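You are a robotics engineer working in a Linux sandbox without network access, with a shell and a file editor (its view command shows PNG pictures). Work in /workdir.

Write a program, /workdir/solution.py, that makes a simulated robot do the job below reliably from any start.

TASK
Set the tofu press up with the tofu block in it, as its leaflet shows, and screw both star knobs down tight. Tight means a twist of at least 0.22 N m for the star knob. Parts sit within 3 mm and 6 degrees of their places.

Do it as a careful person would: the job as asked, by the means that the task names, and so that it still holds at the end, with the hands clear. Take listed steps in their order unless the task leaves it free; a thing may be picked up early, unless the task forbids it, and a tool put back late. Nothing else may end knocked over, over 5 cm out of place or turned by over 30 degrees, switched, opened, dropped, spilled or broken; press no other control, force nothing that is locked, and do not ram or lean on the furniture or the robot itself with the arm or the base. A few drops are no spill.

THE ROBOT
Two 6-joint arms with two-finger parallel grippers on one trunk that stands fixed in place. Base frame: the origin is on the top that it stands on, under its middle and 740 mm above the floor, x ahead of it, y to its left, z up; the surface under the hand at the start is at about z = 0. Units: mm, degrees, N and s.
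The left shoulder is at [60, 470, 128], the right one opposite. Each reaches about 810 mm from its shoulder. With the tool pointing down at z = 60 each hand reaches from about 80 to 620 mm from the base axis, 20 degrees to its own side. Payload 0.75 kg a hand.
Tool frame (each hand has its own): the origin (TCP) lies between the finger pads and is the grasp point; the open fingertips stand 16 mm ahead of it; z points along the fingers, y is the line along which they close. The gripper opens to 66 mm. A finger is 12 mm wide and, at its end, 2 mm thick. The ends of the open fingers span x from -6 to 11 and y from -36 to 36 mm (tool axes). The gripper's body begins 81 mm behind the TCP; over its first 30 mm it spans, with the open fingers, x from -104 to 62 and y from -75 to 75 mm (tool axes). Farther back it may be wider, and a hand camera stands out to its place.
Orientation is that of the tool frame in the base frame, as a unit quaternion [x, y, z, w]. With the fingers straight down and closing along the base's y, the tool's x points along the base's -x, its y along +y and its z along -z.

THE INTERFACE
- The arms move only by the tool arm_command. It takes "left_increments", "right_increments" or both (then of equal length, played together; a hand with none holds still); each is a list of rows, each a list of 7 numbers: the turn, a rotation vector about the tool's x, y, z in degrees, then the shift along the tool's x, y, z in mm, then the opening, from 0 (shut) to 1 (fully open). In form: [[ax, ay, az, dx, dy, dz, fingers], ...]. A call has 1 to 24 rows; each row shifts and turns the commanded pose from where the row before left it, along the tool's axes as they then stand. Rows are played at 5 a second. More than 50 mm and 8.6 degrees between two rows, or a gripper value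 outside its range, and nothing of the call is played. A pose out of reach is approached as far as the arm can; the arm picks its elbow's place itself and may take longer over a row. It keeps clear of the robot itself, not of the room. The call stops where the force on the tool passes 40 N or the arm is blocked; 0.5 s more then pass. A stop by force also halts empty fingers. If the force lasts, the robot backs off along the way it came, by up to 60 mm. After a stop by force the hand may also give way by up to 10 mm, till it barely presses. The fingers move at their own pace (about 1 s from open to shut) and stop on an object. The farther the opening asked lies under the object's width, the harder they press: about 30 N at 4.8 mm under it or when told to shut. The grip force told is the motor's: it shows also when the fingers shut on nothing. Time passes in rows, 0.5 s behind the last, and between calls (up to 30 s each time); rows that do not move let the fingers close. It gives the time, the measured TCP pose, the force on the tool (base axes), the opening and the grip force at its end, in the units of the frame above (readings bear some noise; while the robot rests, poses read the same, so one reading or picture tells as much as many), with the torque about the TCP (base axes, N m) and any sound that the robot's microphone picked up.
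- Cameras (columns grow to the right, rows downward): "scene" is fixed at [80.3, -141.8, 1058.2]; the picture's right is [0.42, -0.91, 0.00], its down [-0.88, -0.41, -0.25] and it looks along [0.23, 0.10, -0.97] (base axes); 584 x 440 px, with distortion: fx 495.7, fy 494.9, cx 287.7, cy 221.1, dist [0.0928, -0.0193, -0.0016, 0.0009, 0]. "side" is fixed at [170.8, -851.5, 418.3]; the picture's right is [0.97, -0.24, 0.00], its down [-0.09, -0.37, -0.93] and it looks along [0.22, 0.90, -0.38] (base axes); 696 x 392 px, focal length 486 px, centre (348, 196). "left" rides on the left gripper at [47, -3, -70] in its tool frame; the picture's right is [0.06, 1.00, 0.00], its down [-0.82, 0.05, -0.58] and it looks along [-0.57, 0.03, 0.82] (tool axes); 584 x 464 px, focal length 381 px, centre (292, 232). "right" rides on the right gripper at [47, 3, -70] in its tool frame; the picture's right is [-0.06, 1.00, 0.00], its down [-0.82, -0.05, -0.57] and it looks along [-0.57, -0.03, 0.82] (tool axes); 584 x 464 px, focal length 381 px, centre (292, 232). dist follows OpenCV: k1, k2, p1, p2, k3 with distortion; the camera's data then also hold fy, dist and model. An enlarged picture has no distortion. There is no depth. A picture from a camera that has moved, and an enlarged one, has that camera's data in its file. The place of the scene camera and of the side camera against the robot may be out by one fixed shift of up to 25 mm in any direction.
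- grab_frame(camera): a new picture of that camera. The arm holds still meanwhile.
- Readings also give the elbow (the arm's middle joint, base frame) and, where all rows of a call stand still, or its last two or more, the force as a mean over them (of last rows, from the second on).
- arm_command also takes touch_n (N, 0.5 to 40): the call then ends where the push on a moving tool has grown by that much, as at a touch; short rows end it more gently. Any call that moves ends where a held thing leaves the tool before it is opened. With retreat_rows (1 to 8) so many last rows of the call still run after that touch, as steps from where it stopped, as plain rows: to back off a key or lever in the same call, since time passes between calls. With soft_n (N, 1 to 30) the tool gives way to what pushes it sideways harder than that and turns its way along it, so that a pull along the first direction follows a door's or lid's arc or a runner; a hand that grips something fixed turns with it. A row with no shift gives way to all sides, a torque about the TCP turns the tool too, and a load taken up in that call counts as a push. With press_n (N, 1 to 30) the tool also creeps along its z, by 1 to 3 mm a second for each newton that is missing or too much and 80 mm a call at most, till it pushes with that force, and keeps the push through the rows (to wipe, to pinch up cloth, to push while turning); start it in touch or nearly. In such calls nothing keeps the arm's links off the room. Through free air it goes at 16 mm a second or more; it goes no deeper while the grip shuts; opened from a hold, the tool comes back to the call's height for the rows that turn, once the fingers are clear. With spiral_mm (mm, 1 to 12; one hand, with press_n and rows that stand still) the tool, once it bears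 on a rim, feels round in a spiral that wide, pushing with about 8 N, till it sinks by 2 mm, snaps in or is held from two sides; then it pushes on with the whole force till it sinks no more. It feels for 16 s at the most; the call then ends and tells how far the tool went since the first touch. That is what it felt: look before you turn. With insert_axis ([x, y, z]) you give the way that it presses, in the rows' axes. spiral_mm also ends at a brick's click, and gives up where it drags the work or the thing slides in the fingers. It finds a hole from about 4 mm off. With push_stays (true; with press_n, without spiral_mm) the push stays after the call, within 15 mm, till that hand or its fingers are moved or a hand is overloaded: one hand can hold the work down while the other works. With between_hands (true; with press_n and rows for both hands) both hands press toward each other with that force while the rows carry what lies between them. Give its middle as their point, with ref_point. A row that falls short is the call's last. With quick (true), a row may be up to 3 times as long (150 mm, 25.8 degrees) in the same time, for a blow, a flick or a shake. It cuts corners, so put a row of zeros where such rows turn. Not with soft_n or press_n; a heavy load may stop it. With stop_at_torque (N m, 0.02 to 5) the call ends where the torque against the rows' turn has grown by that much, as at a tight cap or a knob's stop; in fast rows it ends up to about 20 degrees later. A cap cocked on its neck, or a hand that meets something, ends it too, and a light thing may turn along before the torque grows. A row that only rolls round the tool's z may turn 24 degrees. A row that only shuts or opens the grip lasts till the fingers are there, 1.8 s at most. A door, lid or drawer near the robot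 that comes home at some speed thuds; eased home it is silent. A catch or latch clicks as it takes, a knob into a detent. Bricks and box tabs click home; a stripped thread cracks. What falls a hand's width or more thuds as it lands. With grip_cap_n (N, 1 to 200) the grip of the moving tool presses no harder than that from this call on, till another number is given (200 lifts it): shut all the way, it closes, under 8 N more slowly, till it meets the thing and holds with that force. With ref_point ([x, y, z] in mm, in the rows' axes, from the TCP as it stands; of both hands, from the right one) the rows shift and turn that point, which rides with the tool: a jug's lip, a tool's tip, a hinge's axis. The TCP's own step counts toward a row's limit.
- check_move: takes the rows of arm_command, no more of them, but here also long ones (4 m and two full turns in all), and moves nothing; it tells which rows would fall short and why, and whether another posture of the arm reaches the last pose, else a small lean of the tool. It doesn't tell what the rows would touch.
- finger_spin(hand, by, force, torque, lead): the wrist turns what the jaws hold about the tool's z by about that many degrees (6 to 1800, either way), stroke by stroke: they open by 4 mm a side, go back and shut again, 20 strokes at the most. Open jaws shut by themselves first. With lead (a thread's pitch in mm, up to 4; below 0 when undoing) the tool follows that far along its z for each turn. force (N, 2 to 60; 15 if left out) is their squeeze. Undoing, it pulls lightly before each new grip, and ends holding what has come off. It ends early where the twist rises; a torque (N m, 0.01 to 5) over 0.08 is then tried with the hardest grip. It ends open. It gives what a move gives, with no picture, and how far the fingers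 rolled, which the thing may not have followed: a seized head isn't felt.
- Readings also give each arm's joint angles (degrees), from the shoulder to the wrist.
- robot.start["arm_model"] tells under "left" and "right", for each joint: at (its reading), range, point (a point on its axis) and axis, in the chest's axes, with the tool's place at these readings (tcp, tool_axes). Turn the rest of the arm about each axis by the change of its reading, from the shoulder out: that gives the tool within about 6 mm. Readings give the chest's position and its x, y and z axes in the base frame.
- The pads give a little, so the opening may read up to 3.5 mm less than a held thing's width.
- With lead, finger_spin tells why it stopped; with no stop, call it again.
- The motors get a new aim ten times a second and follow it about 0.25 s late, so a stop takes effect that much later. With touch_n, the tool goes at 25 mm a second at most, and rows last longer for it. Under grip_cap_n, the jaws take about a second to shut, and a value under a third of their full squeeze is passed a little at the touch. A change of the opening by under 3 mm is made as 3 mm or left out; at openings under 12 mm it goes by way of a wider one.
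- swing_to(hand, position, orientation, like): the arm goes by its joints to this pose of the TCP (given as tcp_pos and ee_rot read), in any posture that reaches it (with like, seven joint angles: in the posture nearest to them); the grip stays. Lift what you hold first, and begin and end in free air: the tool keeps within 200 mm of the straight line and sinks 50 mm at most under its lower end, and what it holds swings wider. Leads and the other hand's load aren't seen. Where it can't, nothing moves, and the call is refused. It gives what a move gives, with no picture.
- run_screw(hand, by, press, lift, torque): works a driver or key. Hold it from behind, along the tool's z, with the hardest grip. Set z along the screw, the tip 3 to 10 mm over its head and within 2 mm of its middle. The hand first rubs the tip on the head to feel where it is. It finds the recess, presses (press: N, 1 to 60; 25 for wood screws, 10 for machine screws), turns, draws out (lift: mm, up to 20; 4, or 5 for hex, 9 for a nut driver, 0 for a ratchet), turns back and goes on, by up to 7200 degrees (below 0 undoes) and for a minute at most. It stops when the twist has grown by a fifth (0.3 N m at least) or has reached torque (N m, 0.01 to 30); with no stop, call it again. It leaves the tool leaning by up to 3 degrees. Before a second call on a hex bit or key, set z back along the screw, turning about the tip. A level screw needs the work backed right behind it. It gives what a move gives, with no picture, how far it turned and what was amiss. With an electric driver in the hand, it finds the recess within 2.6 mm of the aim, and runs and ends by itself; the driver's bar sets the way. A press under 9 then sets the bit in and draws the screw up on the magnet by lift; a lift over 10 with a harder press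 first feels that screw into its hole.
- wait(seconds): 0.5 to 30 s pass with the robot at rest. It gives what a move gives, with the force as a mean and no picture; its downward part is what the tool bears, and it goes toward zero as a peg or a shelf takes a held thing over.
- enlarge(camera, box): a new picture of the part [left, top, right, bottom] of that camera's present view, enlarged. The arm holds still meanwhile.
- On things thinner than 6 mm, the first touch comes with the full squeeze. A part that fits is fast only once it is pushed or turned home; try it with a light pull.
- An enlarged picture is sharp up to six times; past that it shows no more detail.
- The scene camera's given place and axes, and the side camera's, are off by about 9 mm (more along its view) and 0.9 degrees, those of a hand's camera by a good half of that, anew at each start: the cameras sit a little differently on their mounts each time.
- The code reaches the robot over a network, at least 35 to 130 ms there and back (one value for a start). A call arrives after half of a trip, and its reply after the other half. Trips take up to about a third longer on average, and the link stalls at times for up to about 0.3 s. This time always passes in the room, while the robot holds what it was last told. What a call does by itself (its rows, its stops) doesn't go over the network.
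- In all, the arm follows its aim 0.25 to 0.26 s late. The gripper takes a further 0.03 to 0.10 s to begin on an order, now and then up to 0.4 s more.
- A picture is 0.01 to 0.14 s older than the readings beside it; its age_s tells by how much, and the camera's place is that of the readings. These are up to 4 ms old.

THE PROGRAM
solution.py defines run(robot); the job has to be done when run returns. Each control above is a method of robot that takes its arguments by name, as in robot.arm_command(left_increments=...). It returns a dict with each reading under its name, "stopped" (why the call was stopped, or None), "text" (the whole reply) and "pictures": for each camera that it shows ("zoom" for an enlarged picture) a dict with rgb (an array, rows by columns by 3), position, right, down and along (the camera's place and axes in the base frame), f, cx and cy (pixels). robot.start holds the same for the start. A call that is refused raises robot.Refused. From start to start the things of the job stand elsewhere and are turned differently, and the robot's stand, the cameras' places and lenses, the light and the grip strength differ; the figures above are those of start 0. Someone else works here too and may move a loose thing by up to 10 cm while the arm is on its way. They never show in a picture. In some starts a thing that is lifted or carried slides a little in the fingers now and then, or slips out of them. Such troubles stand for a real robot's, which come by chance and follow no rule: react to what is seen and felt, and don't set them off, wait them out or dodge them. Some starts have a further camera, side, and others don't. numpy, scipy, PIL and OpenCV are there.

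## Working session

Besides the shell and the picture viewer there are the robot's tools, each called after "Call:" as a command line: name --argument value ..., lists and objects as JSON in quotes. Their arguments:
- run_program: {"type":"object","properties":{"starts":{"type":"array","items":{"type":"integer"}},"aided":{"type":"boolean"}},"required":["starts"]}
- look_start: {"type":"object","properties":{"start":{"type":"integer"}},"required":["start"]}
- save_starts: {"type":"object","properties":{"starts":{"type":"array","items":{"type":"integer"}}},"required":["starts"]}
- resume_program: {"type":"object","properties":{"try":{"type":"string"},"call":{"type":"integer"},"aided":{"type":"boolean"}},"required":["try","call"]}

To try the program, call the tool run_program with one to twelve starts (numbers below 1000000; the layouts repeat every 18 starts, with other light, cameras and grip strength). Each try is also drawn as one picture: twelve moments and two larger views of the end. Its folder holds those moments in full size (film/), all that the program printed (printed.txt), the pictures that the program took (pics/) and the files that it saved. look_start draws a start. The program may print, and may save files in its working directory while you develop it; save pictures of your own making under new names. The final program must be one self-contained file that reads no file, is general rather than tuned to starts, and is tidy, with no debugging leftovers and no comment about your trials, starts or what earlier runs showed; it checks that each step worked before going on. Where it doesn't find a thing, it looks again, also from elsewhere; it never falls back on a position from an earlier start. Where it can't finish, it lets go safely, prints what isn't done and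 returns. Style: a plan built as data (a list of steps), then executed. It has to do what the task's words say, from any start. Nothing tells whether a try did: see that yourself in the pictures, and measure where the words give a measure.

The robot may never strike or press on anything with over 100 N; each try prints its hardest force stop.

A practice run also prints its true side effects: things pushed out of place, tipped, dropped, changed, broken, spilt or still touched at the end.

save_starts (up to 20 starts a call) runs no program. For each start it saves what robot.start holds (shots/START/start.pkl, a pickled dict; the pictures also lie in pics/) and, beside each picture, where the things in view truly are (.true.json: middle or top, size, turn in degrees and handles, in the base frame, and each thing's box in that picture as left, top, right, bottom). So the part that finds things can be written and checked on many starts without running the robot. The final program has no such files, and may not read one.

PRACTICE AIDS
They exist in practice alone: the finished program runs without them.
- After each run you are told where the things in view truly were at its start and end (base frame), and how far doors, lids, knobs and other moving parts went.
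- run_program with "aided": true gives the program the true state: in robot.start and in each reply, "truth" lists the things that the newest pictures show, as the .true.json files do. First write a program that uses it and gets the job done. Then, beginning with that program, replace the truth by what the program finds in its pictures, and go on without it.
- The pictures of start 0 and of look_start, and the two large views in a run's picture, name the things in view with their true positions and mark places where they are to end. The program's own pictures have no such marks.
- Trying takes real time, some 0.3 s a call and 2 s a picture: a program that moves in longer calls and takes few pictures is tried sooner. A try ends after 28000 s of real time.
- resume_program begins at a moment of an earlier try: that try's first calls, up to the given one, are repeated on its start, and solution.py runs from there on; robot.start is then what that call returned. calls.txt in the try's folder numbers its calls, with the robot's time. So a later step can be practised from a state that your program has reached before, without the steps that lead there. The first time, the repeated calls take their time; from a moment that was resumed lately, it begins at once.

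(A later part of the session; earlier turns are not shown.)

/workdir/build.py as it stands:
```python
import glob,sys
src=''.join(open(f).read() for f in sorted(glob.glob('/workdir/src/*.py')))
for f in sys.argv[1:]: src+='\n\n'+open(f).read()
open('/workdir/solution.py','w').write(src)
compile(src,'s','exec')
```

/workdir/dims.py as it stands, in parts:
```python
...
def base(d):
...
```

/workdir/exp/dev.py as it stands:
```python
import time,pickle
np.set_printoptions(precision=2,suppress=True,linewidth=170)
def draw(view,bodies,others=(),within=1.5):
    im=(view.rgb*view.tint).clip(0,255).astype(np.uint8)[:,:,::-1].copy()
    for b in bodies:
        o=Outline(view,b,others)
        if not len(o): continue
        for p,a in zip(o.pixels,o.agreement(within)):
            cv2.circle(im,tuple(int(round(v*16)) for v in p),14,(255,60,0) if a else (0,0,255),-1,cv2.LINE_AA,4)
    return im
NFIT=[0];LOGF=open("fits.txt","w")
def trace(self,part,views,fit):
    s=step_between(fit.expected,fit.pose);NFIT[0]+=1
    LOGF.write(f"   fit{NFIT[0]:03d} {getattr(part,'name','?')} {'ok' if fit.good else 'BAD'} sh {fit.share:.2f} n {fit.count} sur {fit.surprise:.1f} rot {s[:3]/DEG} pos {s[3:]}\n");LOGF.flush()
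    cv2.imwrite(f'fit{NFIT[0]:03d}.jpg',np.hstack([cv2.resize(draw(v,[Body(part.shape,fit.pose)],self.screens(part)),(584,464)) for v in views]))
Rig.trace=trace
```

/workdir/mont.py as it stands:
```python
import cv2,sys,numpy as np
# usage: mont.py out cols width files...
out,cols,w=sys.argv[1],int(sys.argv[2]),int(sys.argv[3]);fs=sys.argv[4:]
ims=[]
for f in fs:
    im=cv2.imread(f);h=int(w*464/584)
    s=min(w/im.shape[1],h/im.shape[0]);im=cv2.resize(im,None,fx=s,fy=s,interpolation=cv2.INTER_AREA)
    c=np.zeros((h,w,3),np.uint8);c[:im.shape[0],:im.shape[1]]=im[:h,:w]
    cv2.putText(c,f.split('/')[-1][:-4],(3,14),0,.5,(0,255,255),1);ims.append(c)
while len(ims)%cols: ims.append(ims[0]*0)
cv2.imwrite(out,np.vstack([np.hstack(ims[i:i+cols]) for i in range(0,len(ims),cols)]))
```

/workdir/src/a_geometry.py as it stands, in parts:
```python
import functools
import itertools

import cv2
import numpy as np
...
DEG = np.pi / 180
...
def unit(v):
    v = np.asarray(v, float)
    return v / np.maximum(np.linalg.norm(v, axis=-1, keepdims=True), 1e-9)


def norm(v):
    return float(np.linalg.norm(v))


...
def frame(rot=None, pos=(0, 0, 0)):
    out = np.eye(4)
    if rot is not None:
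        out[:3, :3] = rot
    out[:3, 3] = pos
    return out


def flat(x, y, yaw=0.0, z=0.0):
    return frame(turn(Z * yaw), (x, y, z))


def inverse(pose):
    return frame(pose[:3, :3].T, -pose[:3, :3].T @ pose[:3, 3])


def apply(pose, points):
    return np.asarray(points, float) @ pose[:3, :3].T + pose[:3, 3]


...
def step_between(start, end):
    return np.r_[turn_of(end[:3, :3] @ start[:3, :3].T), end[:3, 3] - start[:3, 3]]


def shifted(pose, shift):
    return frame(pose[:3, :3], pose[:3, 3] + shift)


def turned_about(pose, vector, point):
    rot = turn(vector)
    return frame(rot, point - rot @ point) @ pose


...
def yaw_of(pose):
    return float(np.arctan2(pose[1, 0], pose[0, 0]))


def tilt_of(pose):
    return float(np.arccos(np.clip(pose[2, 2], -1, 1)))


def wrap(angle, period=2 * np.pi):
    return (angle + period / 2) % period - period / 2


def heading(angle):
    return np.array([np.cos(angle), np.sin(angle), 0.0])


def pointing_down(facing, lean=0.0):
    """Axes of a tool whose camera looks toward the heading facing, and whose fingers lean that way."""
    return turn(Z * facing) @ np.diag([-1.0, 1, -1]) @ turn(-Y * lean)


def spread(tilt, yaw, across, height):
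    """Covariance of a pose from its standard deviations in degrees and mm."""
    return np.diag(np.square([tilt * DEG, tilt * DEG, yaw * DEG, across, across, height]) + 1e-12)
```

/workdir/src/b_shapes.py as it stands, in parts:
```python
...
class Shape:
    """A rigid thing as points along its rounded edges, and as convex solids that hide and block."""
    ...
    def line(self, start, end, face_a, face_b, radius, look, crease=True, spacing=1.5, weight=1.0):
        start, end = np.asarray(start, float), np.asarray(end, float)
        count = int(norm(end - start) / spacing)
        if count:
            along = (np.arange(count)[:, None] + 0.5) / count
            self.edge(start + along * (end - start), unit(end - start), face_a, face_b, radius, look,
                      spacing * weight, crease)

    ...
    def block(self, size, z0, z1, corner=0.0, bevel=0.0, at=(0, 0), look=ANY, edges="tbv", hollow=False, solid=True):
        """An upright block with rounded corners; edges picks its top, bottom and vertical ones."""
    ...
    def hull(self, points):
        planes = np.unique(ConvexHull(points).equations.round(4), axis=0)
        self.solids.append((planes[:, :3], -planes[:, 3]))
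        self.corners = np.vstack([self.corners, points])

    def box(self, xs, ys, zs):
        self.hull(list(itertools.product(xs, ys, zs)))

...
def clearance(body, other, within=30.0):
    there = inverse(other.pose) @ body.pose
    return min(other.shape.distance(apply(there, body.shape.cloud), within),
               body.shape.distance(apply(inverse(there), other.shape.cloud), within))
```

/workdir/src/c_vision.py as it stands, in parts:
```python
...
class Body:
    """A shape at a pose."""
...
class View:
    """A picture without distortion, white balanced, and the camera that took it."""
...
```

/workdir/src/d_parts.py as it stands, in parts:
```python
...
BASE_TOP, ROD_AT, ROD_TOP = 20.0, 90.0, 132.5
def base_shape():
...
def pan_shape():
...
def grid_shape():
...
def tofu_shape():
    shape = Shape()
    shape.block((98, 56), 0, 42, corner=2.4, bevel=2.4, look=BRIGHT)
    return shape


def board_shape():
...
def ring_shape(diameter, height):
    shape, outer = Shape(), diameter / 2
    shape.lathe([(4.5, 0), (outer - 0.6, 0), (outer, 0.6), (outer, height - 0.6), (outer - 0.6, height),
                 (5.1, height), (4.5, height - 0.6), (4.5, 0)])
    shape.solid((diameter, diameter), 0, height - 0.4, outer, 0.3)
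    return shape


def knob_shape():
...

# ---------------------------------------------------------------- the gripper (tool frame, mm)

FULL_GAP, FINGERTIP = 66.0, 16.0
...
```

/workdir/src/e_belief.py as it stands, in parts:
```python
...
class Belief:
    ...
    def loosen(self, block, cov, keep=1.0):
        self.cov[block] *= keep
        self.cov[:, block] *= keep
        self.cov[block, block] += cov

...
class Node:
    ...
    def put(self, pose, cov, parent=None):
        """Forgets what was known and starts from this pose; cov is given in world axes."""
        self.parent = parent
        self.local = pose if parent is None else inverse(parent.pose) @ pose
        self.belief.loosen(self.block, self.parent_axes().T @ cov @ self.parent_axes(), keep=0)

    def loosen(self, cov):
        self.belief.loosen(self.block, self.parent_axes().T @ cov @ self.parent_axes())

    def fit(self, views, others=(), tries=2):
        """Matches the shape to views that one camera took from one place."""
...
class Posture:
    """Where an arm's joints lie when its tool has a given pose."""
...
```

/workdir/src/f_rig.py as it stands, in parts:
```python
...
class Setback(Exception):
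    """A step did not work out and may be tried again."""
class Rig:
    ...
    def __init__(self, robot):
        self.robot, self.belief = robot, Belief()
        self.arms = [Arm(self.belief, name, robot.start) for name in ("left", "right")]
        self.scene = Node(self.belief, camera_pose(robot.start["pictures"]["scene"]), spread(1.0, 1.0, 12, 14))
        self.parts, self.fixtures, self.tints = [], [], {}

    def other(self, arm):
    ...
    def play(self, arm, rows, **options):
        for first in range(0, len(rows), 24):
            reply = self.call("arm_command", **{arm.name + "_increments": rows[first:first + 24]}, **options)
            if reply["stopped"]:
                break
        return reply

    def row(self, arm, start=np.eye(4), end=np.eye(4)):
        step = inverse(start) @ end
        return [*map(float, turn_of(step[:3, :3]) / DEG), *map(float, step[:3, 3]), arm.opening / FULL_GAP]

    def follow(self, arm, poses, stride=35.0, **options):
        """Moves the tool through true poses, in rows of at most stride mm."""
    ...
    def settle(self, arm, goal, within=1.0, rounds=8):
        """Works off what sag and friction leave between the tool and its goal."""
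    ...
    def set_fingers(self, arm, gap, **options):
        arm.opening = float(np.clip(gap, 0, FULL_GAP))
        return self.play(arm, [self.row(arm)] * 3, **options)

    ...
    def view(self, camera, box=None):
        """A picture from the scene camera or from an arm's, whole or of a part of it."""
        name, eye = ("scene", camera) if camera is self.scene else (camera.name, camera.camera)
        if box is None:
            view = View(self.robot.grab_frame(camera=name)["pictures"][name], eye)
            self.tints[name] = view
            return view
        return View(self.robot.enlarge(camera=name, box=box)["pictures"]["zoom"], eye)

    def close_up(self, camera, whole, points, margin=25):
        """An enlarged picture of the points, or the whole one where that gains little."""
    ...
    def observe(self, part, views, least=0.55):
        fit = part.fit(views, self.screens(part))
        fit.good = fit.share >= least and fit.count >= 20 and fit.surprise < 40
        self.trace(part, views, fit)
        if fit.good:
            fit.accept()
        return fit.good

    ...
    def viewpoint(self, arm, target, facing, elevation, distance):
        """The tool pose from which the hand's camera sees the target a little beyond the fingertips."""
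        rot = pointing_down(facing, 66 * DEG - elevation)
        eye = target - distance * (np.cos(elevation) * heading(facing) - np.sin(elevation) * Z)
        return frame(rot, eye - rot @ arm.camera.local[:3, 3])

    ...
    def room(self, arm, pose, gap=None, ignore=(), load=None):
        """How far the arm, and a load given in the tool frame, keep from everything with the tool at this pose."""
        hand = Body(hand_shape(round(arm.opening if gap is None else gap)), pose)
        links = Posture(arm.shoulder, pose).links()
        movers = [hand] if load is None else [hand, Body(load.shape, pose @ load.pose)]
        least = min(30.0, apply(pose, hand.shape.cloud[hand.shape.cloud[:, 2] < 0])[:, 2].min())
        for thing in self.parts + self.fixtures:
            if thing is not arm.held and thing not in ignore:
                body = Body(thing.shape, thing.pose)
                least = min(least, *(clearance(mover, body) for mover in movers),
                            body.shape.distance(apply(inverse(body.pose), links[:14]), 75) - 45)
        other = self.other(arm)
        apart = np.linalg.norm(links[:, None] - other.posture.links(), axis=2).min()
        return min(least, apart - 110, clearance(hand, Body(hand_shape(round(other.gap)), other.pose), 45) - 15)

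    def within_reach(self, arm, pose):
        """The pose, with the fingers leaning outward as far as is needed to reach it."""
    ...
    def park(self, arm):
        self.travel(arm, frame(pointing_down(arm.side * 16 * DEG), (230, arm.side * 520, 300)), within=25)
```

View /workdir/tmp/m.png

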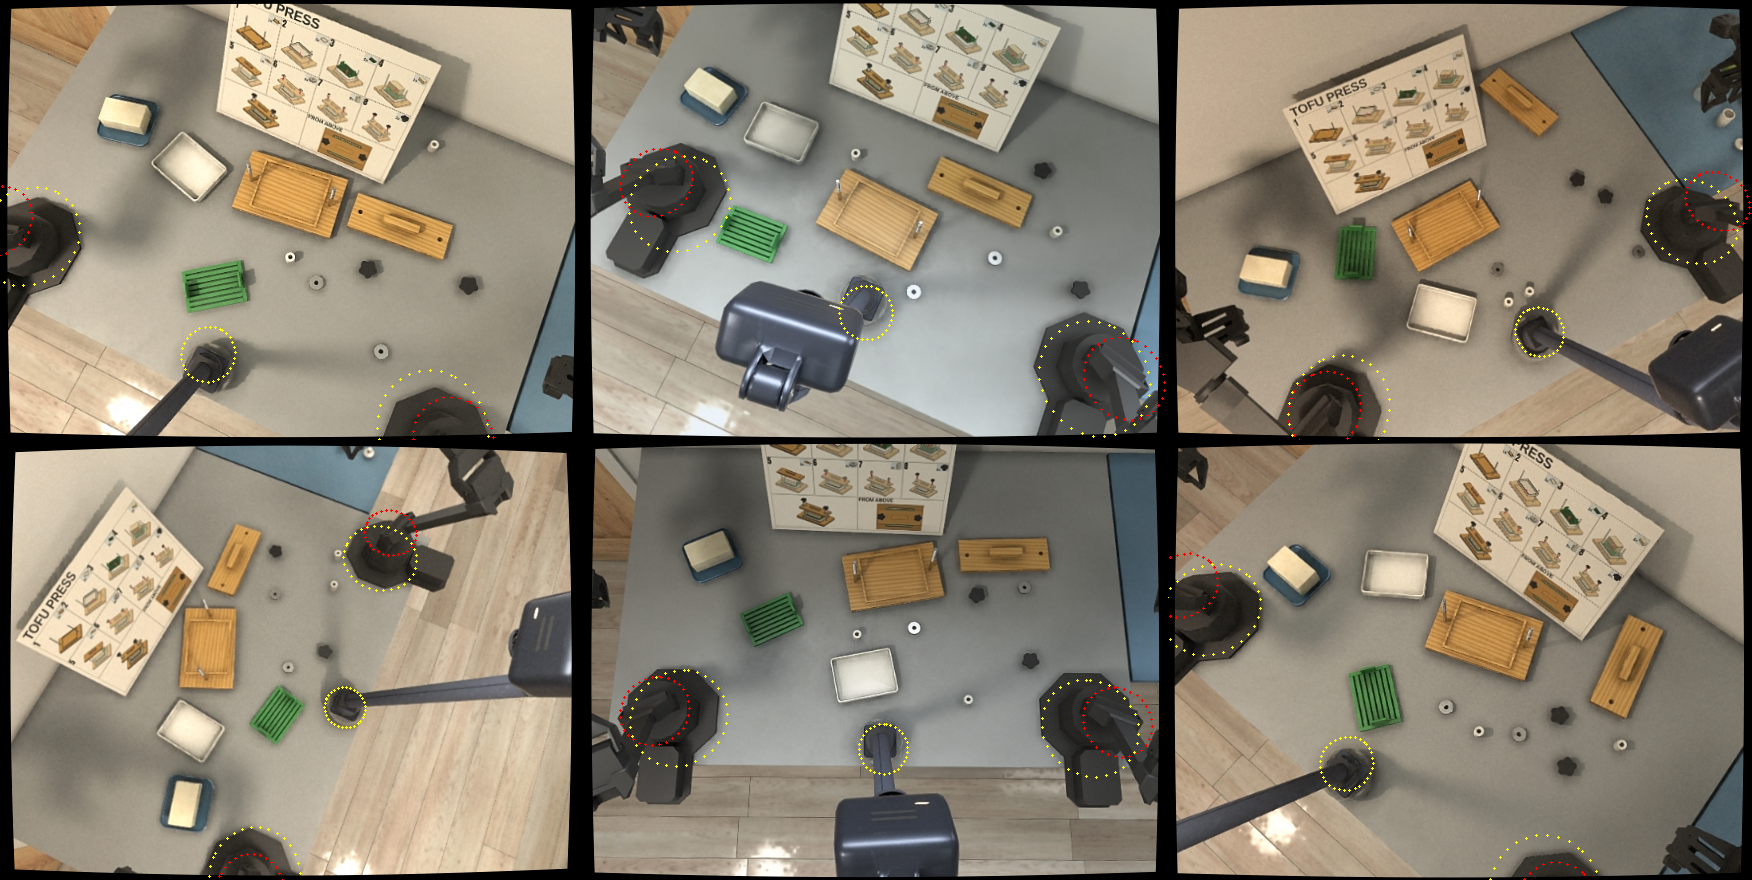

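```bash
cd /workdir && python3 - <<'E'
s=open('src/d_parts.py').read()
a=s.index('# ---------------------------------------------------------------- the gripper')
s=s[:a]+'''def leaflet_shape():
    """The leaning leaflet; its origin is the middle of its lower edge and x points away from the robot."""
    shape, up = Shape(), unit([190, 0, 265])
    front = np.cross(up, Y)
    shape.line((0, -210, 1), (0, 210, 1), front, -up, 0, BRIGHT, spacing=6)
    for side in (1, -1):
        shape.line((0, side * 210, 0), (190, side * 210, 265), unit(front + side * Y * 0.1), unit(side * Y * 0.1 - front), 0,
                   BRIGHT, spacing=6)
    shape.hull([(x, y, z) for x, z in ((0, 0), (190, 267), (200, 267), (200, 0)) for y in (-212, 212)])
    shape.box((205, 300), (-1000, 1000), (0, 1000))
    return shape


def column_shape(*tiers):
    """A part of the robot's stand, from (diameter, height) pairs."""
    shape = Shape()
    for diameter, height in tiers:
        shape.block((diameter, diameter), 0, height, corner=diameter / 2, edges="t")
    return shape


Grip = namedtuple("Grip", "tip facing width cost")
Kind = namedtuple("Kind", "name shape height round grips spare squeeze")


def grips(tips, facings, width, cost=0.0):
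    return [Grip(np.array(tip, float), facing * DEG, width, cost) for tip in tips for facing in facings]


AROUND = range(0, 360, 30)
BASE = Kind("base", base_shape(), ROD_TOP, False, [], 0, 0)
PAN = Kind("drip pan", pan_shape(), 22, False,
           grips([(0, 50.5, 8.5), (0, -50.5, 8.5)], (0, 180), 3)
           + grips(itertools.product((25, -25), (50.5, -50.5), [8.5]), (0, 180), 3, 0.6), 22, 200)
GRID = Kind("draining grid", grid_shape(), 38, False,
            grips([(56.6, 0, 21), (-56.6, 0, 21)], (90, 270), 4.5)
            + grips([(56.6, 0, 18), (-56.6, 0, 18)], (0, 180), 32, 1.0), 20, 200)
TOFU = Kind("tofu block", tofu_shape(), 42, False,
            grips([(0, 0, 14)], (0, 180), 56) + grips([(10, 0, 14), (-10, 0, 14)], (0, 180), 56, 1.0), 10, 5)
BOARD = Kind("pressing board", board_shape(), 34, False,
             grips([(0, 0, 17)], (0, 180), 18) + grips([(15, 0, 17), (-15, 0, 17)], (0, 180), 18, 1.0), 22, 200)
COLLAR = Kind("steel collar", ring_shape(30, 8), 8, True, grips([(0, 0, 1.2)], AROUND, 30), 16, 200)
SLEEVE = Kind("spacer sleeve", ring_shape(20, 24), 24, True, grips([(0, 0, 7)], AROUND, 20), 18, 200)
KNOB = Kind("star knob", knob_shape(), 21.4, True, grips([(0, 0, 8)], range(0, 360, 36), 38.8), 16, 200)


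'''+s[a:]
open('src/d_parts.py','w').write(s)
s=open('src/a_geometry.py').read()
s=s.replace("import itertools\n","import itertools\nfrom collections import namedtuple\n",1)
open('src/a_geometry.py','w').write(s)
s=open('src/f_rig.py').read()
s=s.replace('''        self.parts, self.fixtures, self.tints = [], [], {}
''','''        self.parts = []
        self.fixtures = [Body(column_shape((104, 25), (70, 70), (56, 700)), np.eye(4))]
        self.fixtures += [Body(column_shape((216, 14), (135, 90)), flat(*arm.shoulder[:2])) for arm in self.arms]
''')
s=s.replace('''            view = View(self.robot.grab_frame(camera=name)["pictures"][name], eye)
            self.tints[name] = view
            return view
''','''            return View(self.robot.grab_frame(camera=name)["pictures"][name], eye)
''')
s=s.replace("links[:14]), 75) - 45)","links[5:14]), 75) - 45)")
open('src/f_rig.py','w').write(s)
E
cat > src/h_job.py <<'E'


# ---------------------------------------------------------------- the job

class Part(Node):
    def __init__(self, belief, kind, pose, cov):
        super().__init__(belief, pose, cov, shape=kind.shape)
        self.kind, self.name, self.fitted = kind, kind.name, False

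    def outline_points(self):
        return apply(self.pose, self.shape.cloud)


Hold = namedtuple("Hold", "cost arm grip local")
Step = namedtuple("Step", "action words kind rod height")


def tool_in_part(grip, lean):
    """Pose of the tool in the part's frame; the lower corner of a leaning fingertip stays at the grip's height."""
    rot = pointing_down(grip.facing, lean)
    dip = max(-7.6 * rot[2, 0], 3.5 * rot[2, 0])
    return frame(rot, grip.tip + Z * dip - rot @ [0.5, 0, FINGERTIP] + heading(grip.facing) * 4 * np.tan(lean))


class Job(Rig):
    def __init__(self, robot):
        super().__init__(robot)
        self.base, self.calibrated, self.seated = None, set(), {}

    # ---- getting to know the arms

    def use(self, arm):
        """Clears the other arm away and, the first time, learns this arm's errors from views of the base."""
        other = self.other(arm)
        if abs(other.pose[1, 3]) < 450:
            self.park(other)
        if arm in self.calibrated:
            return
        seen = 0
        for swing, elevation, distance in ((0, 60, 370), (75, 70, 330), (-75, 70, 330), (0, 40, 330), (0, 80, 300),
                                           (40, 50, 380), (-40, 50, 380), (120, 75, 350), (-120, 75, 350)):
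            target = self.base.pose[:3, 3] + Z * 30
            facing = np.arctan2(*(target - arm.shoulder)[1::-1]) + swing * DEG
            pose = self.viewpoint(arm, target, facing, elevation * DEG, distance)
            if Posture(arm.shoulder, pose).strain() < 1 and self.room(arm, pose) > 25:
                self.travel(arm, pose, within=10)
                seen += self.look(arm, self.base)
            if seen == 5:
                break
        if seen < 2:
            raise Setback("the " + arm.name + " hand does not see the base")
        self.calibrated.add(arm)

    def look(self, arm, part, margin=20):
        whole = self.view(arm)
        doubt = self.doubt(part, arm.camera)
        if doubt > 6 and not self.observe(part, [whole]):
            return False
        return self.observe(part, [self.close_up(arm, whole, part.outline_points(), margin + 6 * min(doubt, 6))])

    def doubt(self, part, eye):
        """How many mm the part may be off, as the camera sees it."""
        at = part.pose[:3, 3]
        jacobian = (part.jacobian(at) - eye.jacobian(at))[3:]
        return float(np.sqrt(np.trace(jacobian @ self.belief.cov @ jacobian.T)))

    # ---- choosing how to hold a part

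    def effort(self, arm, poses):
        """What it costs the arm to take these poses; infinite beyond its joints' reach."""
        postures = [Posture(arm.shoulder, pose) for pose in poses]
        strain = max(posture.strain() for posture in postures)
        return np.inf if strain > 1 else 2 * max(strain, 0) ** 4 + 0.15 * postures[0].roll ** 2

    def crowding(self, arm, poses, gap, ignore):
        room = min(self.room(arm, pose, gap, ignore) for pose in poses)
        return np.inf if room < 1.5 else 3 * max(0.0, 1 - room / 16) ** 2

    def landings(self, arm, part, local, seat, rise):
        """The ways in which a part held like this can stand on the seat, as (effort, seat, tool poses)."""
        out = []
        for angle in AROUND if part.kind.round else (0, 180):
            turned = seat @ flat(0, 0, angle * DEG)
            poses = [turned @ local, shifted(turned @ local, Z * rise)]
            out.append((self.effort(arm, poses), turned, poses))
        return sorted((entry for entry in out if entry[0] < np.inf), key=lambda entry: entry[0])

    def best_landing(self, arm, part, grip, local, seat, rise):
        best = (np.inf, None)
        for effort, turned, poses in self.landings(arm, part, local, seat, rise):
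            if effort < best[0]:
                cost = effort + self.crowding(arm, poses, grip.width + 8, [part])
                best = min(best, (cost, turned), key=lambda entry: entry[0])
        return best

    def best_hold(self, part, seat=None, rise=0.0, arms=None, pose=None):
        """The cheapest way to take the part from where it is and, with a seat given, to put it there."""
        pose, options = part.pose if pose is None else pose, []
        for arm, grip, lean in itertools.product(arms or self.arms, part.kind.grips, range(-32, 33, 8)):
            local = tool_in_part(grip, lean * DEG)
            poses = [pose @ local, shifted(pose @ local, Z * 40)]
            cost = grip.cost + (abs(lean) / 16) ** 1.5 * (1 if lean > 0 else 1.3) + self.effort(arm, poses)
            if cost < np.inf:
                options.append((cost, arm, grip, local, poses))
        best, landed = Hold(np.inf, None, None, None), {}
        for cost, arm, grip, local, poses in sorted(options, key=lambda option: option[0]):
            if cost >= best.cost:
                break
            if seat is not None:
                key = (arm, round(local[2, 2], 3), round(local[2, 0], 3)) if part.kind.round else id(local)
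                if key not in landed:
                    landed[key] = self.best_landing(arm, part, grip, local, seat, rise)[0]
                cost += landed[key]
            if cost < best.cost:
                cost += self.crowding(arm, poses, min(FULL_GAP, grip.width + part.kind.spare), [part])
            if cost < best.cost:
                best = Hold(cost, arm, grip, local)
        return best

    # ---- taking and leaving parts

    def steer(self, arm, goal, heights):
        """Comes straight down by stages, so that each one works off the error of the last."""
        for height in heights:
            reply = self.follow(arm, [shifted(goal(), Z * height)], stride=7)
            if reply["stopped"]:
                raise Setback("the " + arm.name + " hand met something: " + reply["stopped"])

    def rise(self, arm, height):
        self.follow(arm, [self.within_reach(arm, shifted(arm.pose, Z * height * k / 3)) for k in (1, 2, 3)], stride=10)

    def inspect(self, arm, part, facing):
        """Looks at the part from some way off, from another side where the first look fails."""
        size = norm(np.subtract(*part.shape.bounds))
        tried = 0
        for swing, elevation in itertools.product((0, 50, -50, 110, -110, 180), (62, 48, 78, 36)):
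            pose = self.viewpoint(arm, part.pose[:3, 3] + Z * part.kind.height / 2, facing + swing * DEG, elevation * DEG,
                                  200 + 0.6 * size)
            if Posture(arm.shoulder, pose).strain() < 1 and self.room(arm, pose, FULL_GAP) > 20:
                self.travel(arm, pose, within=12)
                if self.look(arm, part):
                    return True
                tried += 1
                if tried == 2:
                    break
        return False

    def take(self, part, hold):
        arm, kind = hold.arm, part.kind

        def goal():
            return part.pose @ hold.local

        self.travel(arm, shifted(goal(), Z * (kind.height - hold.grip.tip[2] + 25)))
        part.loosen(spread(0, 0.5, 1.0, 0))
        if not self.look(arm, part):
            raise Setback("the " + part.name + " is not where it was")
        self.set_fingers(arm, hold.grip.width + kind.spare)
        self.steer(arm, goal, [h for h in (30, 18, 9, 4, 0) if h < kind.height - hold.grip.tip[2] + 16])
        self.settle(arm, goal(), within=1.0, rounds=6)
        self.set_fingers(arm, 0, grip_cap_n=kind.squeeze)
        self.play(arm, [self.row(arm)] * 4)
        self.note("grip", part.name, arm.gap, (inverse(arm.pose) @ part.pose)[:3, 3] - inverse(hold.local)[:3, 3], arm.force)
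        if not max(0.8, hold.grip.width - 5) < arm.gap < hold.grip.width + 2.5:
            self.leave(arm, hold.grip.width + kind.spare)
            raise Setback("the fingers missed the " + part.name)
        local, meant = inverse(arm.pose) @ part.pose, inverse(hold.local)
        local[1, 3] = meant[1, 3]
        part.put(arm.pose @ local, spread(2, 8 if kind is KNOB else 1.5, 1.5, 1.5), arm)
        arm.held, arm.grip, arm.held_gap = part, hold.grip, arm.gap
        self.rise(arm, 40)
        self.check_load(arm)

    def check_load(self, arm, whole=None):
        """Measures how the part now sits in the fingers."""
        part = arm.held
        whole = whole or self.view(arm)
        if arm.gap > max(0.8, arm.held_gap - 4):
            close = self.close_up(arm, whole, part.outline_points(), 30)
            for views, slide in (([close], spread(0.7, 0.7, 0.6, 0.6)), ([whole], spread(7, 4, 5, 5))):
                part.loosen(slide)
                if self.observe(part, views):
                    return
        raise Setback("the " + part.name + " has slipped")

    def leave(self, arm, gap):
        part, arm.held = arm.held, None
        if part:
            part.put(part.pose, spread(0.7, 1.5, 1.5, 1.0))
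        self.set_fingers(arm, gap, grip_cap_n=200)
        self.rise(arm, 45)
        self.set_fingers(arm, FULL_GAP)

    def carrier(self, arm, seat):
        """The tool pose at which the held part has the pose of the seat."""
        return seat @ inverse(arm.held.local)

    def bring(self, arm, seat, rise):
        """Carries the held part over its seat; gives a function for the tool pose that would seat it."""
        part = arm.held
        _, turned = self.best_landing(arm, part, arm.grip, inverse(part.local), seat(), rise)
        if turned is None:
            raise Setback("the " + part.name + " sits awkwardly in the fingers")
        twist = inverse(seat()) @ turned
        facing = (turned @ inverse(part.local))[:3, 1]

        def goal():
            pose = self.carrier(arm, seat() @ twist)
            if part.kind.round:
                pose = turned_about(pose, Z * np.cross(pose[:3, 1], facing)[2], seat()[:3, 3])
            return pose

        self.travel(arm, shifted(goal(), Z * rise))
        return goal

    def sight(self, arm, focus=None):
        """Measures the held part and the base from where the hand is."""
        whole = self.view(arm)
        self.check_load(arm, whole)
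        seen = self.observe(self.base, [whole], least=0.45)
        if focus is not None:
            seen |= self.observe(self.base, [self.close_up(arm, whole, apply(self.base.pose, focus), 30)])
        return seen

    def touch_down(self, arm, goal):
        """Lowers the held part the last millimetres until it bears."""
        self.settle(arm, shifted(goal(), Z * 3), within=1.0, rounds=6)
        for _ in range(7):
            before = arm.pose[2, 3] - goal()[2, 3]
            self.follow(arm, [shifted(goal(), Z * (before - 2.0))], stride=2)
            self.note("  down", arm.pose[:3, 3] - goal()[:3, 3], arm.force)
            if before < 1.2 and arm.pose[2, 3] - goal()[2, 3] > before - 0.4:
                break

    # ---- the steps

    def seat_of(self, step):
        return self.base.pose @ flat(step.rod * ROD_AT, 0, z=step.height)

    def error_of(self, part, step):
        """How far the part is from its seat: sideways and upward in mm, turned and tilted in degrees."""
        local = inverse(self.seat_of(step)) @ part.pose
        yaw = 0.0 if part.kind.round else abs(wrap(yaw_of(local), np.pi))
        return norm(local[:2, 3]), local[2, 3], yaw / DEG, tilt_of(local) / DEG

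    def fetch(self, step, rise):
        """Gets a loose part of the step's kind into a hand that can seat it, by way of the other hand if need be."""
        for _ in range(3):
            loose = [p for p in self.parts if p.kind is step.kind and p not in self.seated.values()]
            if not loose:
                raise Setback("no " + step.kind.name + " is in sight")
            hold, part = min(((self.best_hold(p, self.seat_of(step), rise), p) for p in loose), key=lambda pair: pair[0].cost)
            relay = hold.cost > 5.5
            if relay:
                taker = min(self.arms, key=lambda arm: norm(arm.shoulder - self.seat_of(step)[:3, 3]))
                part = min(loose, key=lambda p: norm(p.pose[:3, 3] - taker.shoulder))
                spot = self.relay_spot(part, taker, self.seat_of(step), rise, hold.cost - 1.5)
                relay = spot is not None
                hold = self.best_hold(part, spot, 40) if relay else self.best_hold(part, self.seat_of(step), rise)
            if hold.arm is None:
                raise Setback("no hand can take the " + part.name)
            self.use(hold.arm)
            if not self.inspect(hold.arm, part, yaw_of(part.pose) + hold.grip.facing):
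                raise Setback("the " + part.name + " is not where it was")
            hold = self.best_hold(part, *((spot, 40) if relay else (self.seat_of(step), rise)), arms=[hold.arm])
            if hold.arm is None:
                continue
            self.note("hold", part.name, hold.arm.name, round(hold.cost, 2), hold.grip.tip, hold.grip.facing / DEG, "lean", np.arccos(-hold.local[2, 2]) / DEG, "relay" if relay else "")
            self.take(part, hold)
            if not relay:
                return hold.arm
            self.put_down(hold.arm, spot)
        raise Setback("the " + step.kind.name + " could not be fetched")

    def free_spots(self, part):
        """Poses on the table at which the part would stand well clear of everything else."""
        spots = [flat(x, y, yaw_of(part.pose)) for x in range(110, 480, 35) for y in range(-330, 340, 35)]
        others = [Body(t.shape, t.pose) for t in self.parts + self.fixtures if t is not part]
        return [s for s in spots if all(clearance(Body(part.shape, s), other, 45) >= 45 for other in others)]

    def relay_spot(self, part, taker, seat, rise, worth):
        """A free spot that one hand can bring the part to and the other can take it from."""
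        spots = sorted(self.free_spots(part), key=lambda s: max(norm(s[:2, 3] - arm.shoulder[:2]) for arm in self.arms))
        best = (worth, None)
        for spot in spots[:8]:
            cost = self.best_hold(part, seat, rise, [taker], spot).cost
            if cost < best[0]:
                best = min(best, (cost + 0.5 * self.best_hold(part, spot, 40).cost, spot), key=lambda entry: entry[0])
        return best[1]

    def put_down(self, arm, spot):
        goal = self.bring(arm, lambda: spot, 40)
        self.check_load(arm)
        self.steer(arm, goal, (20, 9, 3))
        self.touch_down(arm, goal)
        part = arm.held
        self.leave(arm, arm.grip.width + 12)
        part.put(flat(*part.pose[:2, 3], yaw_of(part.pose)), spread(0.1, 3, 4, 0.3))

    def confirm(self, arm, part, step):
        """Looks whether the part has its place in the press."""
        seat = self.seat_of(step)
        local = inverse(seat) @ part.pose
        start = flat(0, 0, yaw_of(local)) if part.kind.round else flat(*local[:2, 3], yaw_of(local))
        part.put(seat @ start, spread(1.0, 1.5, 0.7 if part.kind.round else 1.5, 1.5), self.base)
        self.base.loosen(spread(0, 0.3, 0.7, 0))
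        whole = self.view(arm)
        self.observe(self.base, [whole], least=0.45)
        seen = self.observe(part, [self.close_up(arm, whole, part.outline_points(), 30)])
        aside, above, turned, tilted = self.error_of(part, step)
        self.note("CONFIRM", part.name, seen, np.array([aside, above, turned, tilted]))
        if not seen or aside > 2.3 or abs(above) > 2.3 or turned > 4 or tilted > 4:
            raise Setback("the " + part.name + " does not sit right")
        self.seated[step.kind.name, step.rod] = part

    def lay(self, step):
        """Sets the pan, the grid or the tofu down in the press."""
        below = max([BASE_TOP + 5] + [p.local[2, 3] + p.kind.height for p in self.seated.values()])
        rise = below - step.height + 16
        arm = self.fetch(step, rise)
        part, goal = arm.held, self.bring(arm, lambda: self.seat_of(step), rise)
        self.sight(arm)
        self.steer(arm, goal, [rise - 8])
        self.settle(arm, shifted(goal(), Z * (rise - 10)), within=1.5, rounds=4)
        self.sight(arm)
        self.steer(arm, goal, [h for h in (20, 11, 5, 3) if h < rise - 12])
        self.touch_down(arm, goal)
        self.leave(arm, arm.grip.width + 10)
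        self.confirm(arm, part, step)

    def thread(self, step):
        """Slides the board, a collar or a sleeve down the rods, or sets a knob on its rod."""
        travel = ROD_TOP - step.height
        arm = self.fetch(step, travel + 14)
        part, goal = arm.held, self.bring(arm, lambda: self.seat_of(step), travel + 14)
        rods = [step.rod] if step.rod else [1, -1]
        focus = np.array([(rod * ROD_AT, 0, z) for rod in rods for z in (ROD_TOP, ROD_TOP - 50)])
        for _ in range(4):
            self.settle(arm, shifted(goal(), Z * (travel + 14)), within=2, rounds=3)
            self.sight(arm, focus)
            self.steer(arm, goal, [travel + 8, travel + 4])
            self.settle(arm, shifted(goal(), Z * (travel + 3)), within=1.0, rounds=6)
            self.note("  over", step_between(shifted(goal(), Z * travel), arm.pose) / [DEG, DEG, DEG, 1, 1, 1])
            reply = self.play(arm, [self.row(arm)] * 3, press_n=4, spiral_mm=4,
                              insert_axis=[float(v) for v in -arm.pose[2, :3]])
            self.base.loosen(spread(0, 0.2, 0.5, 0))
            self.sight(arm, focus)
            self.note("  felt", reply["stopped"], reply["time_s"], np.array(self.error_of(part, step)), arm.force)
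            if self.error_of(part, step)[1] < travel - 3:
                break
            self.rise(arm, 12)
        else:
            raise Setback("the " + part.name + " does not go on")
        if step.kind is KNOB:
            self.seated[step.kind.name, step.rod] = part
            return self.screw(arm, step, part)
        left = self.error_of(part, step)[1]
        self.steer(arm, goal, np.arange(left - 5, 0, -5))
        self.note("  slid", np.array(self.error_of(part, step)), arm.force)
        self.leave(arm, arm.grip.width + 12)
        self.confirm(arm, part, step)

    def screw(self, arm, step, part):
        self.leave(arm, 56)

    def note(self, *words):
        print(*words)


PLAN = [
    Step(Job.lay, "put the drip pan into the frame", PAN, 0, 20),
    Step(Job.lay, "put the draining grid into the pan", GRID, 0, 23),
    Step(Job.lay, "put the tofu on the grid", TOFU, 0, 31),
    Step(Job.thread, "put the pressing board on the rods", BOARD, 0, 73),
    Step(Job.thread, "put a steel collar on the first rod", COLLAR, 1, 87),
    Step(Job.thread, "put a steel collar on the second rod", COLLAR, -1, 87),
    Step(Job.thread, "put a spacer sleeve on the first rod", SLEEVE, 1, 95),
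    Step(Job.thread, "put a spacer sleeve on the second rod", SLEEVE, -1, 95),
    Step(Job.thread, "put a star knob on the first rod", KNOB, 1, 127.5),
    Step(Job.thread, "put a star knob on the second rod", KNOB, -1, 127.5),
]
E
cat > exp/e5.py <<'E'
import traceback
def truth(r,name):
    t=r['truth'];t=t['things'] if isinstance(t,dict) else t
    return [flat(x['centre'][0],x['centre'][1],x['yaw']*DEG,x['foot_top_z'][0]) for x in t if x['name']==name]
def run(robot):
    g=Job(robot)
    for a in g.arms: a.fingers.fit([View(robot.start['pictures'][a.name],a.camera)]).accept()
    for a in g.arms:
        g.follow(a,[shifted(a.pose,Z*40)]);g.park(a)
    r=robot.grab_frame(camera='scene')
    for name,k in [('press base',BASE),('drip pan',PAN),('draining grid',GRID),('tofu block',TOFU),('pressing board',BOARD),('steel collar',COLLAR),('spacer sleeve',SLEEVE),('star knob',KNOB)]:
        for T in truth(r,name): g.parts.append(Part(g.belief,k,T,spread(.05,30 if k is KNOB else 2,8,.4)))
    g.base=g.parts[0]
    for T in truth(r,'tofu press leaflet'): g.fixtures.append(Body(leaflet_shape(),T@flat(0,0,90*DEG)@flat(-96,0)))
    try:
        for step in PLAN:
            print('==',step.words,round(time.process_time()));step.action(g,step)
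    except Exception: traceback.print_exc(file=sys.stdout,limit=-3)
    for a in g.arms: g.park(a)
    robot.grab_frame(camera='scene');print('\n'*1+' '*2500)
E
sed -i 's/^import time,pickle/import time,pickle,sys/' exp/dev.py; python3 build.py exp/dev.py exp/e5.py
```

```text
(no output)
```

Call:
run_program --starts '[1]' --aided true

```text
start 1: the program ran to its end; ended at 206 s after 154 calls; force stops 1, the hardest at 44 N; side effects: none; picture: runs/009_start1/film.png
truly, at the start (base frame, mm): press base middle [393.0, -30.0, 66.0], turned 100.0 degrees; drip pan middle [151.0, 35.0, 11.0], turned -79.0 degrees; draining grid middle [286.0, 256.0, 19.0], turned -64.0 degrees; tofu block middle [447.0, 409.0, 25.0], turned -65.0 degrees; pressing board middle [454.0, -301.0, 17.0], turned 92.0 degrees; steel collar middle [267.0, -81.0, 4.0], turned -26.0 degrees; spacer sleeve middle [246.0, 53.0, 12.0], turned 87.0 degrees; steel collar middle [372.0, -348.0, 4.0], turned 158.0 degrees; spacer sleeve middle [96.0, -200.0, 12.0], turned -141.0 degrees; star knob middle [189.0, -349.0, 11.0], turned -107.0 degrees; star knob middle [348.0, -231.0, 11.0], turned -116.0 degrees; tofu press leaflet middle [609.0, 53.0, 133.0], turned -92.0 degrees; tofu dish middle [447.0, 409.0, 5.0], turned -65.0 degrees
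truly, at the end (base frame, mm): press base middle [393.0, -30.0, 66.0], turned 100.0 degrees; drip pan middle [393.0, -31.0, 31.0], turned -79.0 degrees; draining grid middle [393.0, -29.0, 43.0], turned 100.0 degrees; tofu block middle [447.0, 409.0, 25.0], turned -65.0 degrees; pressing board middle [454.0, -301.0, 17.0], turned 92.0 degrees; steel collar middle [267.0, -81.0, 4.0], turned -26.0 degrees; spacer sleeve middle [246.0, 53.0, 12.0], turned 87.0 degrees; steel collar middle [372.0, -348.0, 4.0], turned 158.0 degrees; spacer sleeve middle [96.0, -200.0, 12.0], turned -141.0 degrees; star knob middle [189.0, -349.0, 11.0], turned -107.0 degrees; star knob middle [348.0, -231.0, 11.0], turned -116.0 degrees; tofu dish middle [447.0, 409.0, 5.0], turned -65.0 degrees; salt pot middle [307.0, -790.0, 21.0], turned -90.0 degrees; juice glass middle [397.0, -790.0, 43.0], turned -90.0 degrees
```

```bash
cd /workdir && sed 's/ *$//' runs/009_start1/printed.txt; tail -22 runs/009_start1/fits.txt; python3 mont.py tmp/m.png 5 350 $(ls runs/009_start1/fit*.jpg | tail -25)
```

```text
== put the drip pan into the frame 1
hold drip pan right 2.62 [  0.  -50.5   8.5] 180.0 lean 8.000000000000027
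grip drip pan 2.2 [-0.5   0.14 -1.44] [-0.4  0.7  3.6]
  down [0.14 2.42 6.74] [ 0.8  3.3 28.6]
  down [-0.18  1.34  6.19] [ 0.6  4.6 30. ]
  down [-0.18  0.64  5.67] [ 2.   6.4 32.1]
  down [-0.27  0.25  5.26] [-0.5  3.6 31.7]
  down [-0.47 -0.24  4.94] [-1.9 -0.1 33.3]
  down [-0.55 -0.75  3.64] [-0.4  2.5 35.5]
  down [-0.55 -0.75  3.24] [-2.9  0.4 36.1]
CONFIRM drip pan True [ 0.73 -0.48  0.14  0.3 ]
== put the draining grid into the pan 4
hold draining grid left 0.72 [-56.6   0.   21. ] 90.0 lean 0.0 relay
grip draining grid 4.2 [-0.74 -1.1  -1.6 ] [-0.8  1.   4.2]
  down [-0.19 -0.78  3.87] [-1.8  0.  18.3]
  down [-0.17 -0.77  3.89] [-1.9  0.2 21.1]
  down [-0.15 -0.86  3.9 ] [-1.6  0.1 23.4]
  down [-0.06 -0.89  3.9 ] [-2.4  3.4 23.8]
  down [ 0.06 -0.98  3.91] [-2.9  3.1 24.3]
  down [ 0.15 -1.11  3.9 ] [-2.5  4.2 27.2]
  down [ 0.15 -1.11  3.9 ] [-1.9  3.9 30.9]
hold draining grid left 4.05 [56.6  0.  18. ] 180.0 lean 8.000000000000027
grip draining grid 31.0 [-0.56 -0.2  -0.67] [0.1 1.8 6.6]
  down [-0.86 -0.44  0.2 ] [ 1.3 -2.6  0.2]
CONFIRM draining grid True [0.5  0.24 0.01 0.07]
== put the tofu on the grid 9
Traceback (most recent call last):
  File "solution.py", line 1439, in run
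    print('==',step.words,round(time.process_time()));step.action(g,step)
                                                      ~~~~~~~~~~~^^^^^^^^
  File "solution.py", line 1341, in lay
    arm = self.fetch(step, rise)
  File "solution.py", line 1282, in fetch
    raise Setback("no hand can take the " + part.name)
<run_path>.Setback: no hand can take the tofu block


   fit014 base ok sh 0.95 n 202 sur 0.4 rot [0.11 0.01 0.08] pos [-0.23  0.63  0.33]
   fit015 drip pan ok sh 0.98 n 185 sur 0.3 rot [-0.18  0.26  0.09] pos [ 0.26  0.16 -0.56]
   fit016 base ok sh 0.79 n 306 sur 3.8 rot [ 3.22 -1.12 -0.33] pos [ 7.71 17.05 -6.74]
   fit017 base ok sh 0.83 n 429 sur 0.9 rot [0.2  0.1  0.06] pos [-0.3   0.3  -0.57]
   fit018 base ok sh 0.81 n 393 sur 0.3 rot [ 0.05  0.06 -0.05] pos [ 0.42 -0.22 -0.11]
   fit019 base ok sh 0.72 n 517 sur 1.3 rot [ 0.02 -0.31 -0.09] pos [ 1.76 -0.54  0.84]
   fit020 base ok sh 0.80 n 452 sur 1.1 rot [-0.01  0.16  0.19] pos [-0.61 -0.71 -0.11]
   fit021 draining grid ok sh 0.95 n 222 sur 1.3 rot [-0.07  0.02  0.04] pos [ 7.98  0.55 -0.77]
   fit022 draining grid ok sh 0.96 n 448 sur 0.4 rot [-0.01 -0.03 -0.02] pos [ 0.19 -0.04 -0.45]
   fit023 draining grid ok sh 0.99 n 290 sur 3.2 rot [ 0.27  0.2  -0.01] pos [-1.36  0.04  0.47]
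   fit024 draining grid ok sh 0.99 n 124 sur 0.1 rot [ 0.64  0.13 -0.1 ] pos [-0.04 -0.03  0.15]
   fit025 draining grid ok sh 0.79 n 136 sur 31.7 rot [ 1.6  -2.53 -0.4 ] pos [ 1.59  0.91 -2.89]
   fit026 draining grid ok sh 0.95 n 173 sur 7.0 rot [0.15 0.02 1.47] pos [-4.19 11.17 -0.47]
   fit027 draining grid ok sh 0.98 n 294 sur 0.7 rot [-0.16 -0.02  0.04] pos [-0.14 -0.01  0.08]
   fit028 draining grid ok sh 0.96 n 281 sur 0.7 rot [-0.07 -0.02 -0.13] pos [-0.1   0.37  0.6 ]
   fit029 draining grid ok sh 0.88 n 203 sur 0.0 rot [-0.23 -0.   -0.12] pos [-0.2  -0.    0.23]
   fit030 draining grid ok sh 0.75 n 161 sur 0.1 rot [-0.06 -0.   -0.  ] pos [-0.    0.12  0.15]
   fit031 base ok sh 0.77 n 363 sur 6.8 rot [ 0.08 -0.22  0.03] pos [ 0.23 -0.36  2.93]
   fit032 draining grid ok sh 0.76 n 135 sur 0.0 rot [ 0.   -0.09  0.04] pos [-0.02  0.01 -0.04]
   fit033 base ok sh 0.78 n 363 sur 18.6 rot [-0.06  0.15 -0.05] pos [ 0.07  0.69 -1.04]
   fit034 base ok sh 0.78 n 415 sur 1.8 rot [ 0.14  0.03 -0.09] pos [-0.48 -0.38 -0.73]
   fit035 draining grid ok sh 0.88 n 185 sur 0.6 rot [0.07 0.   0.01] pos [0.65 0.97 0.32]
```

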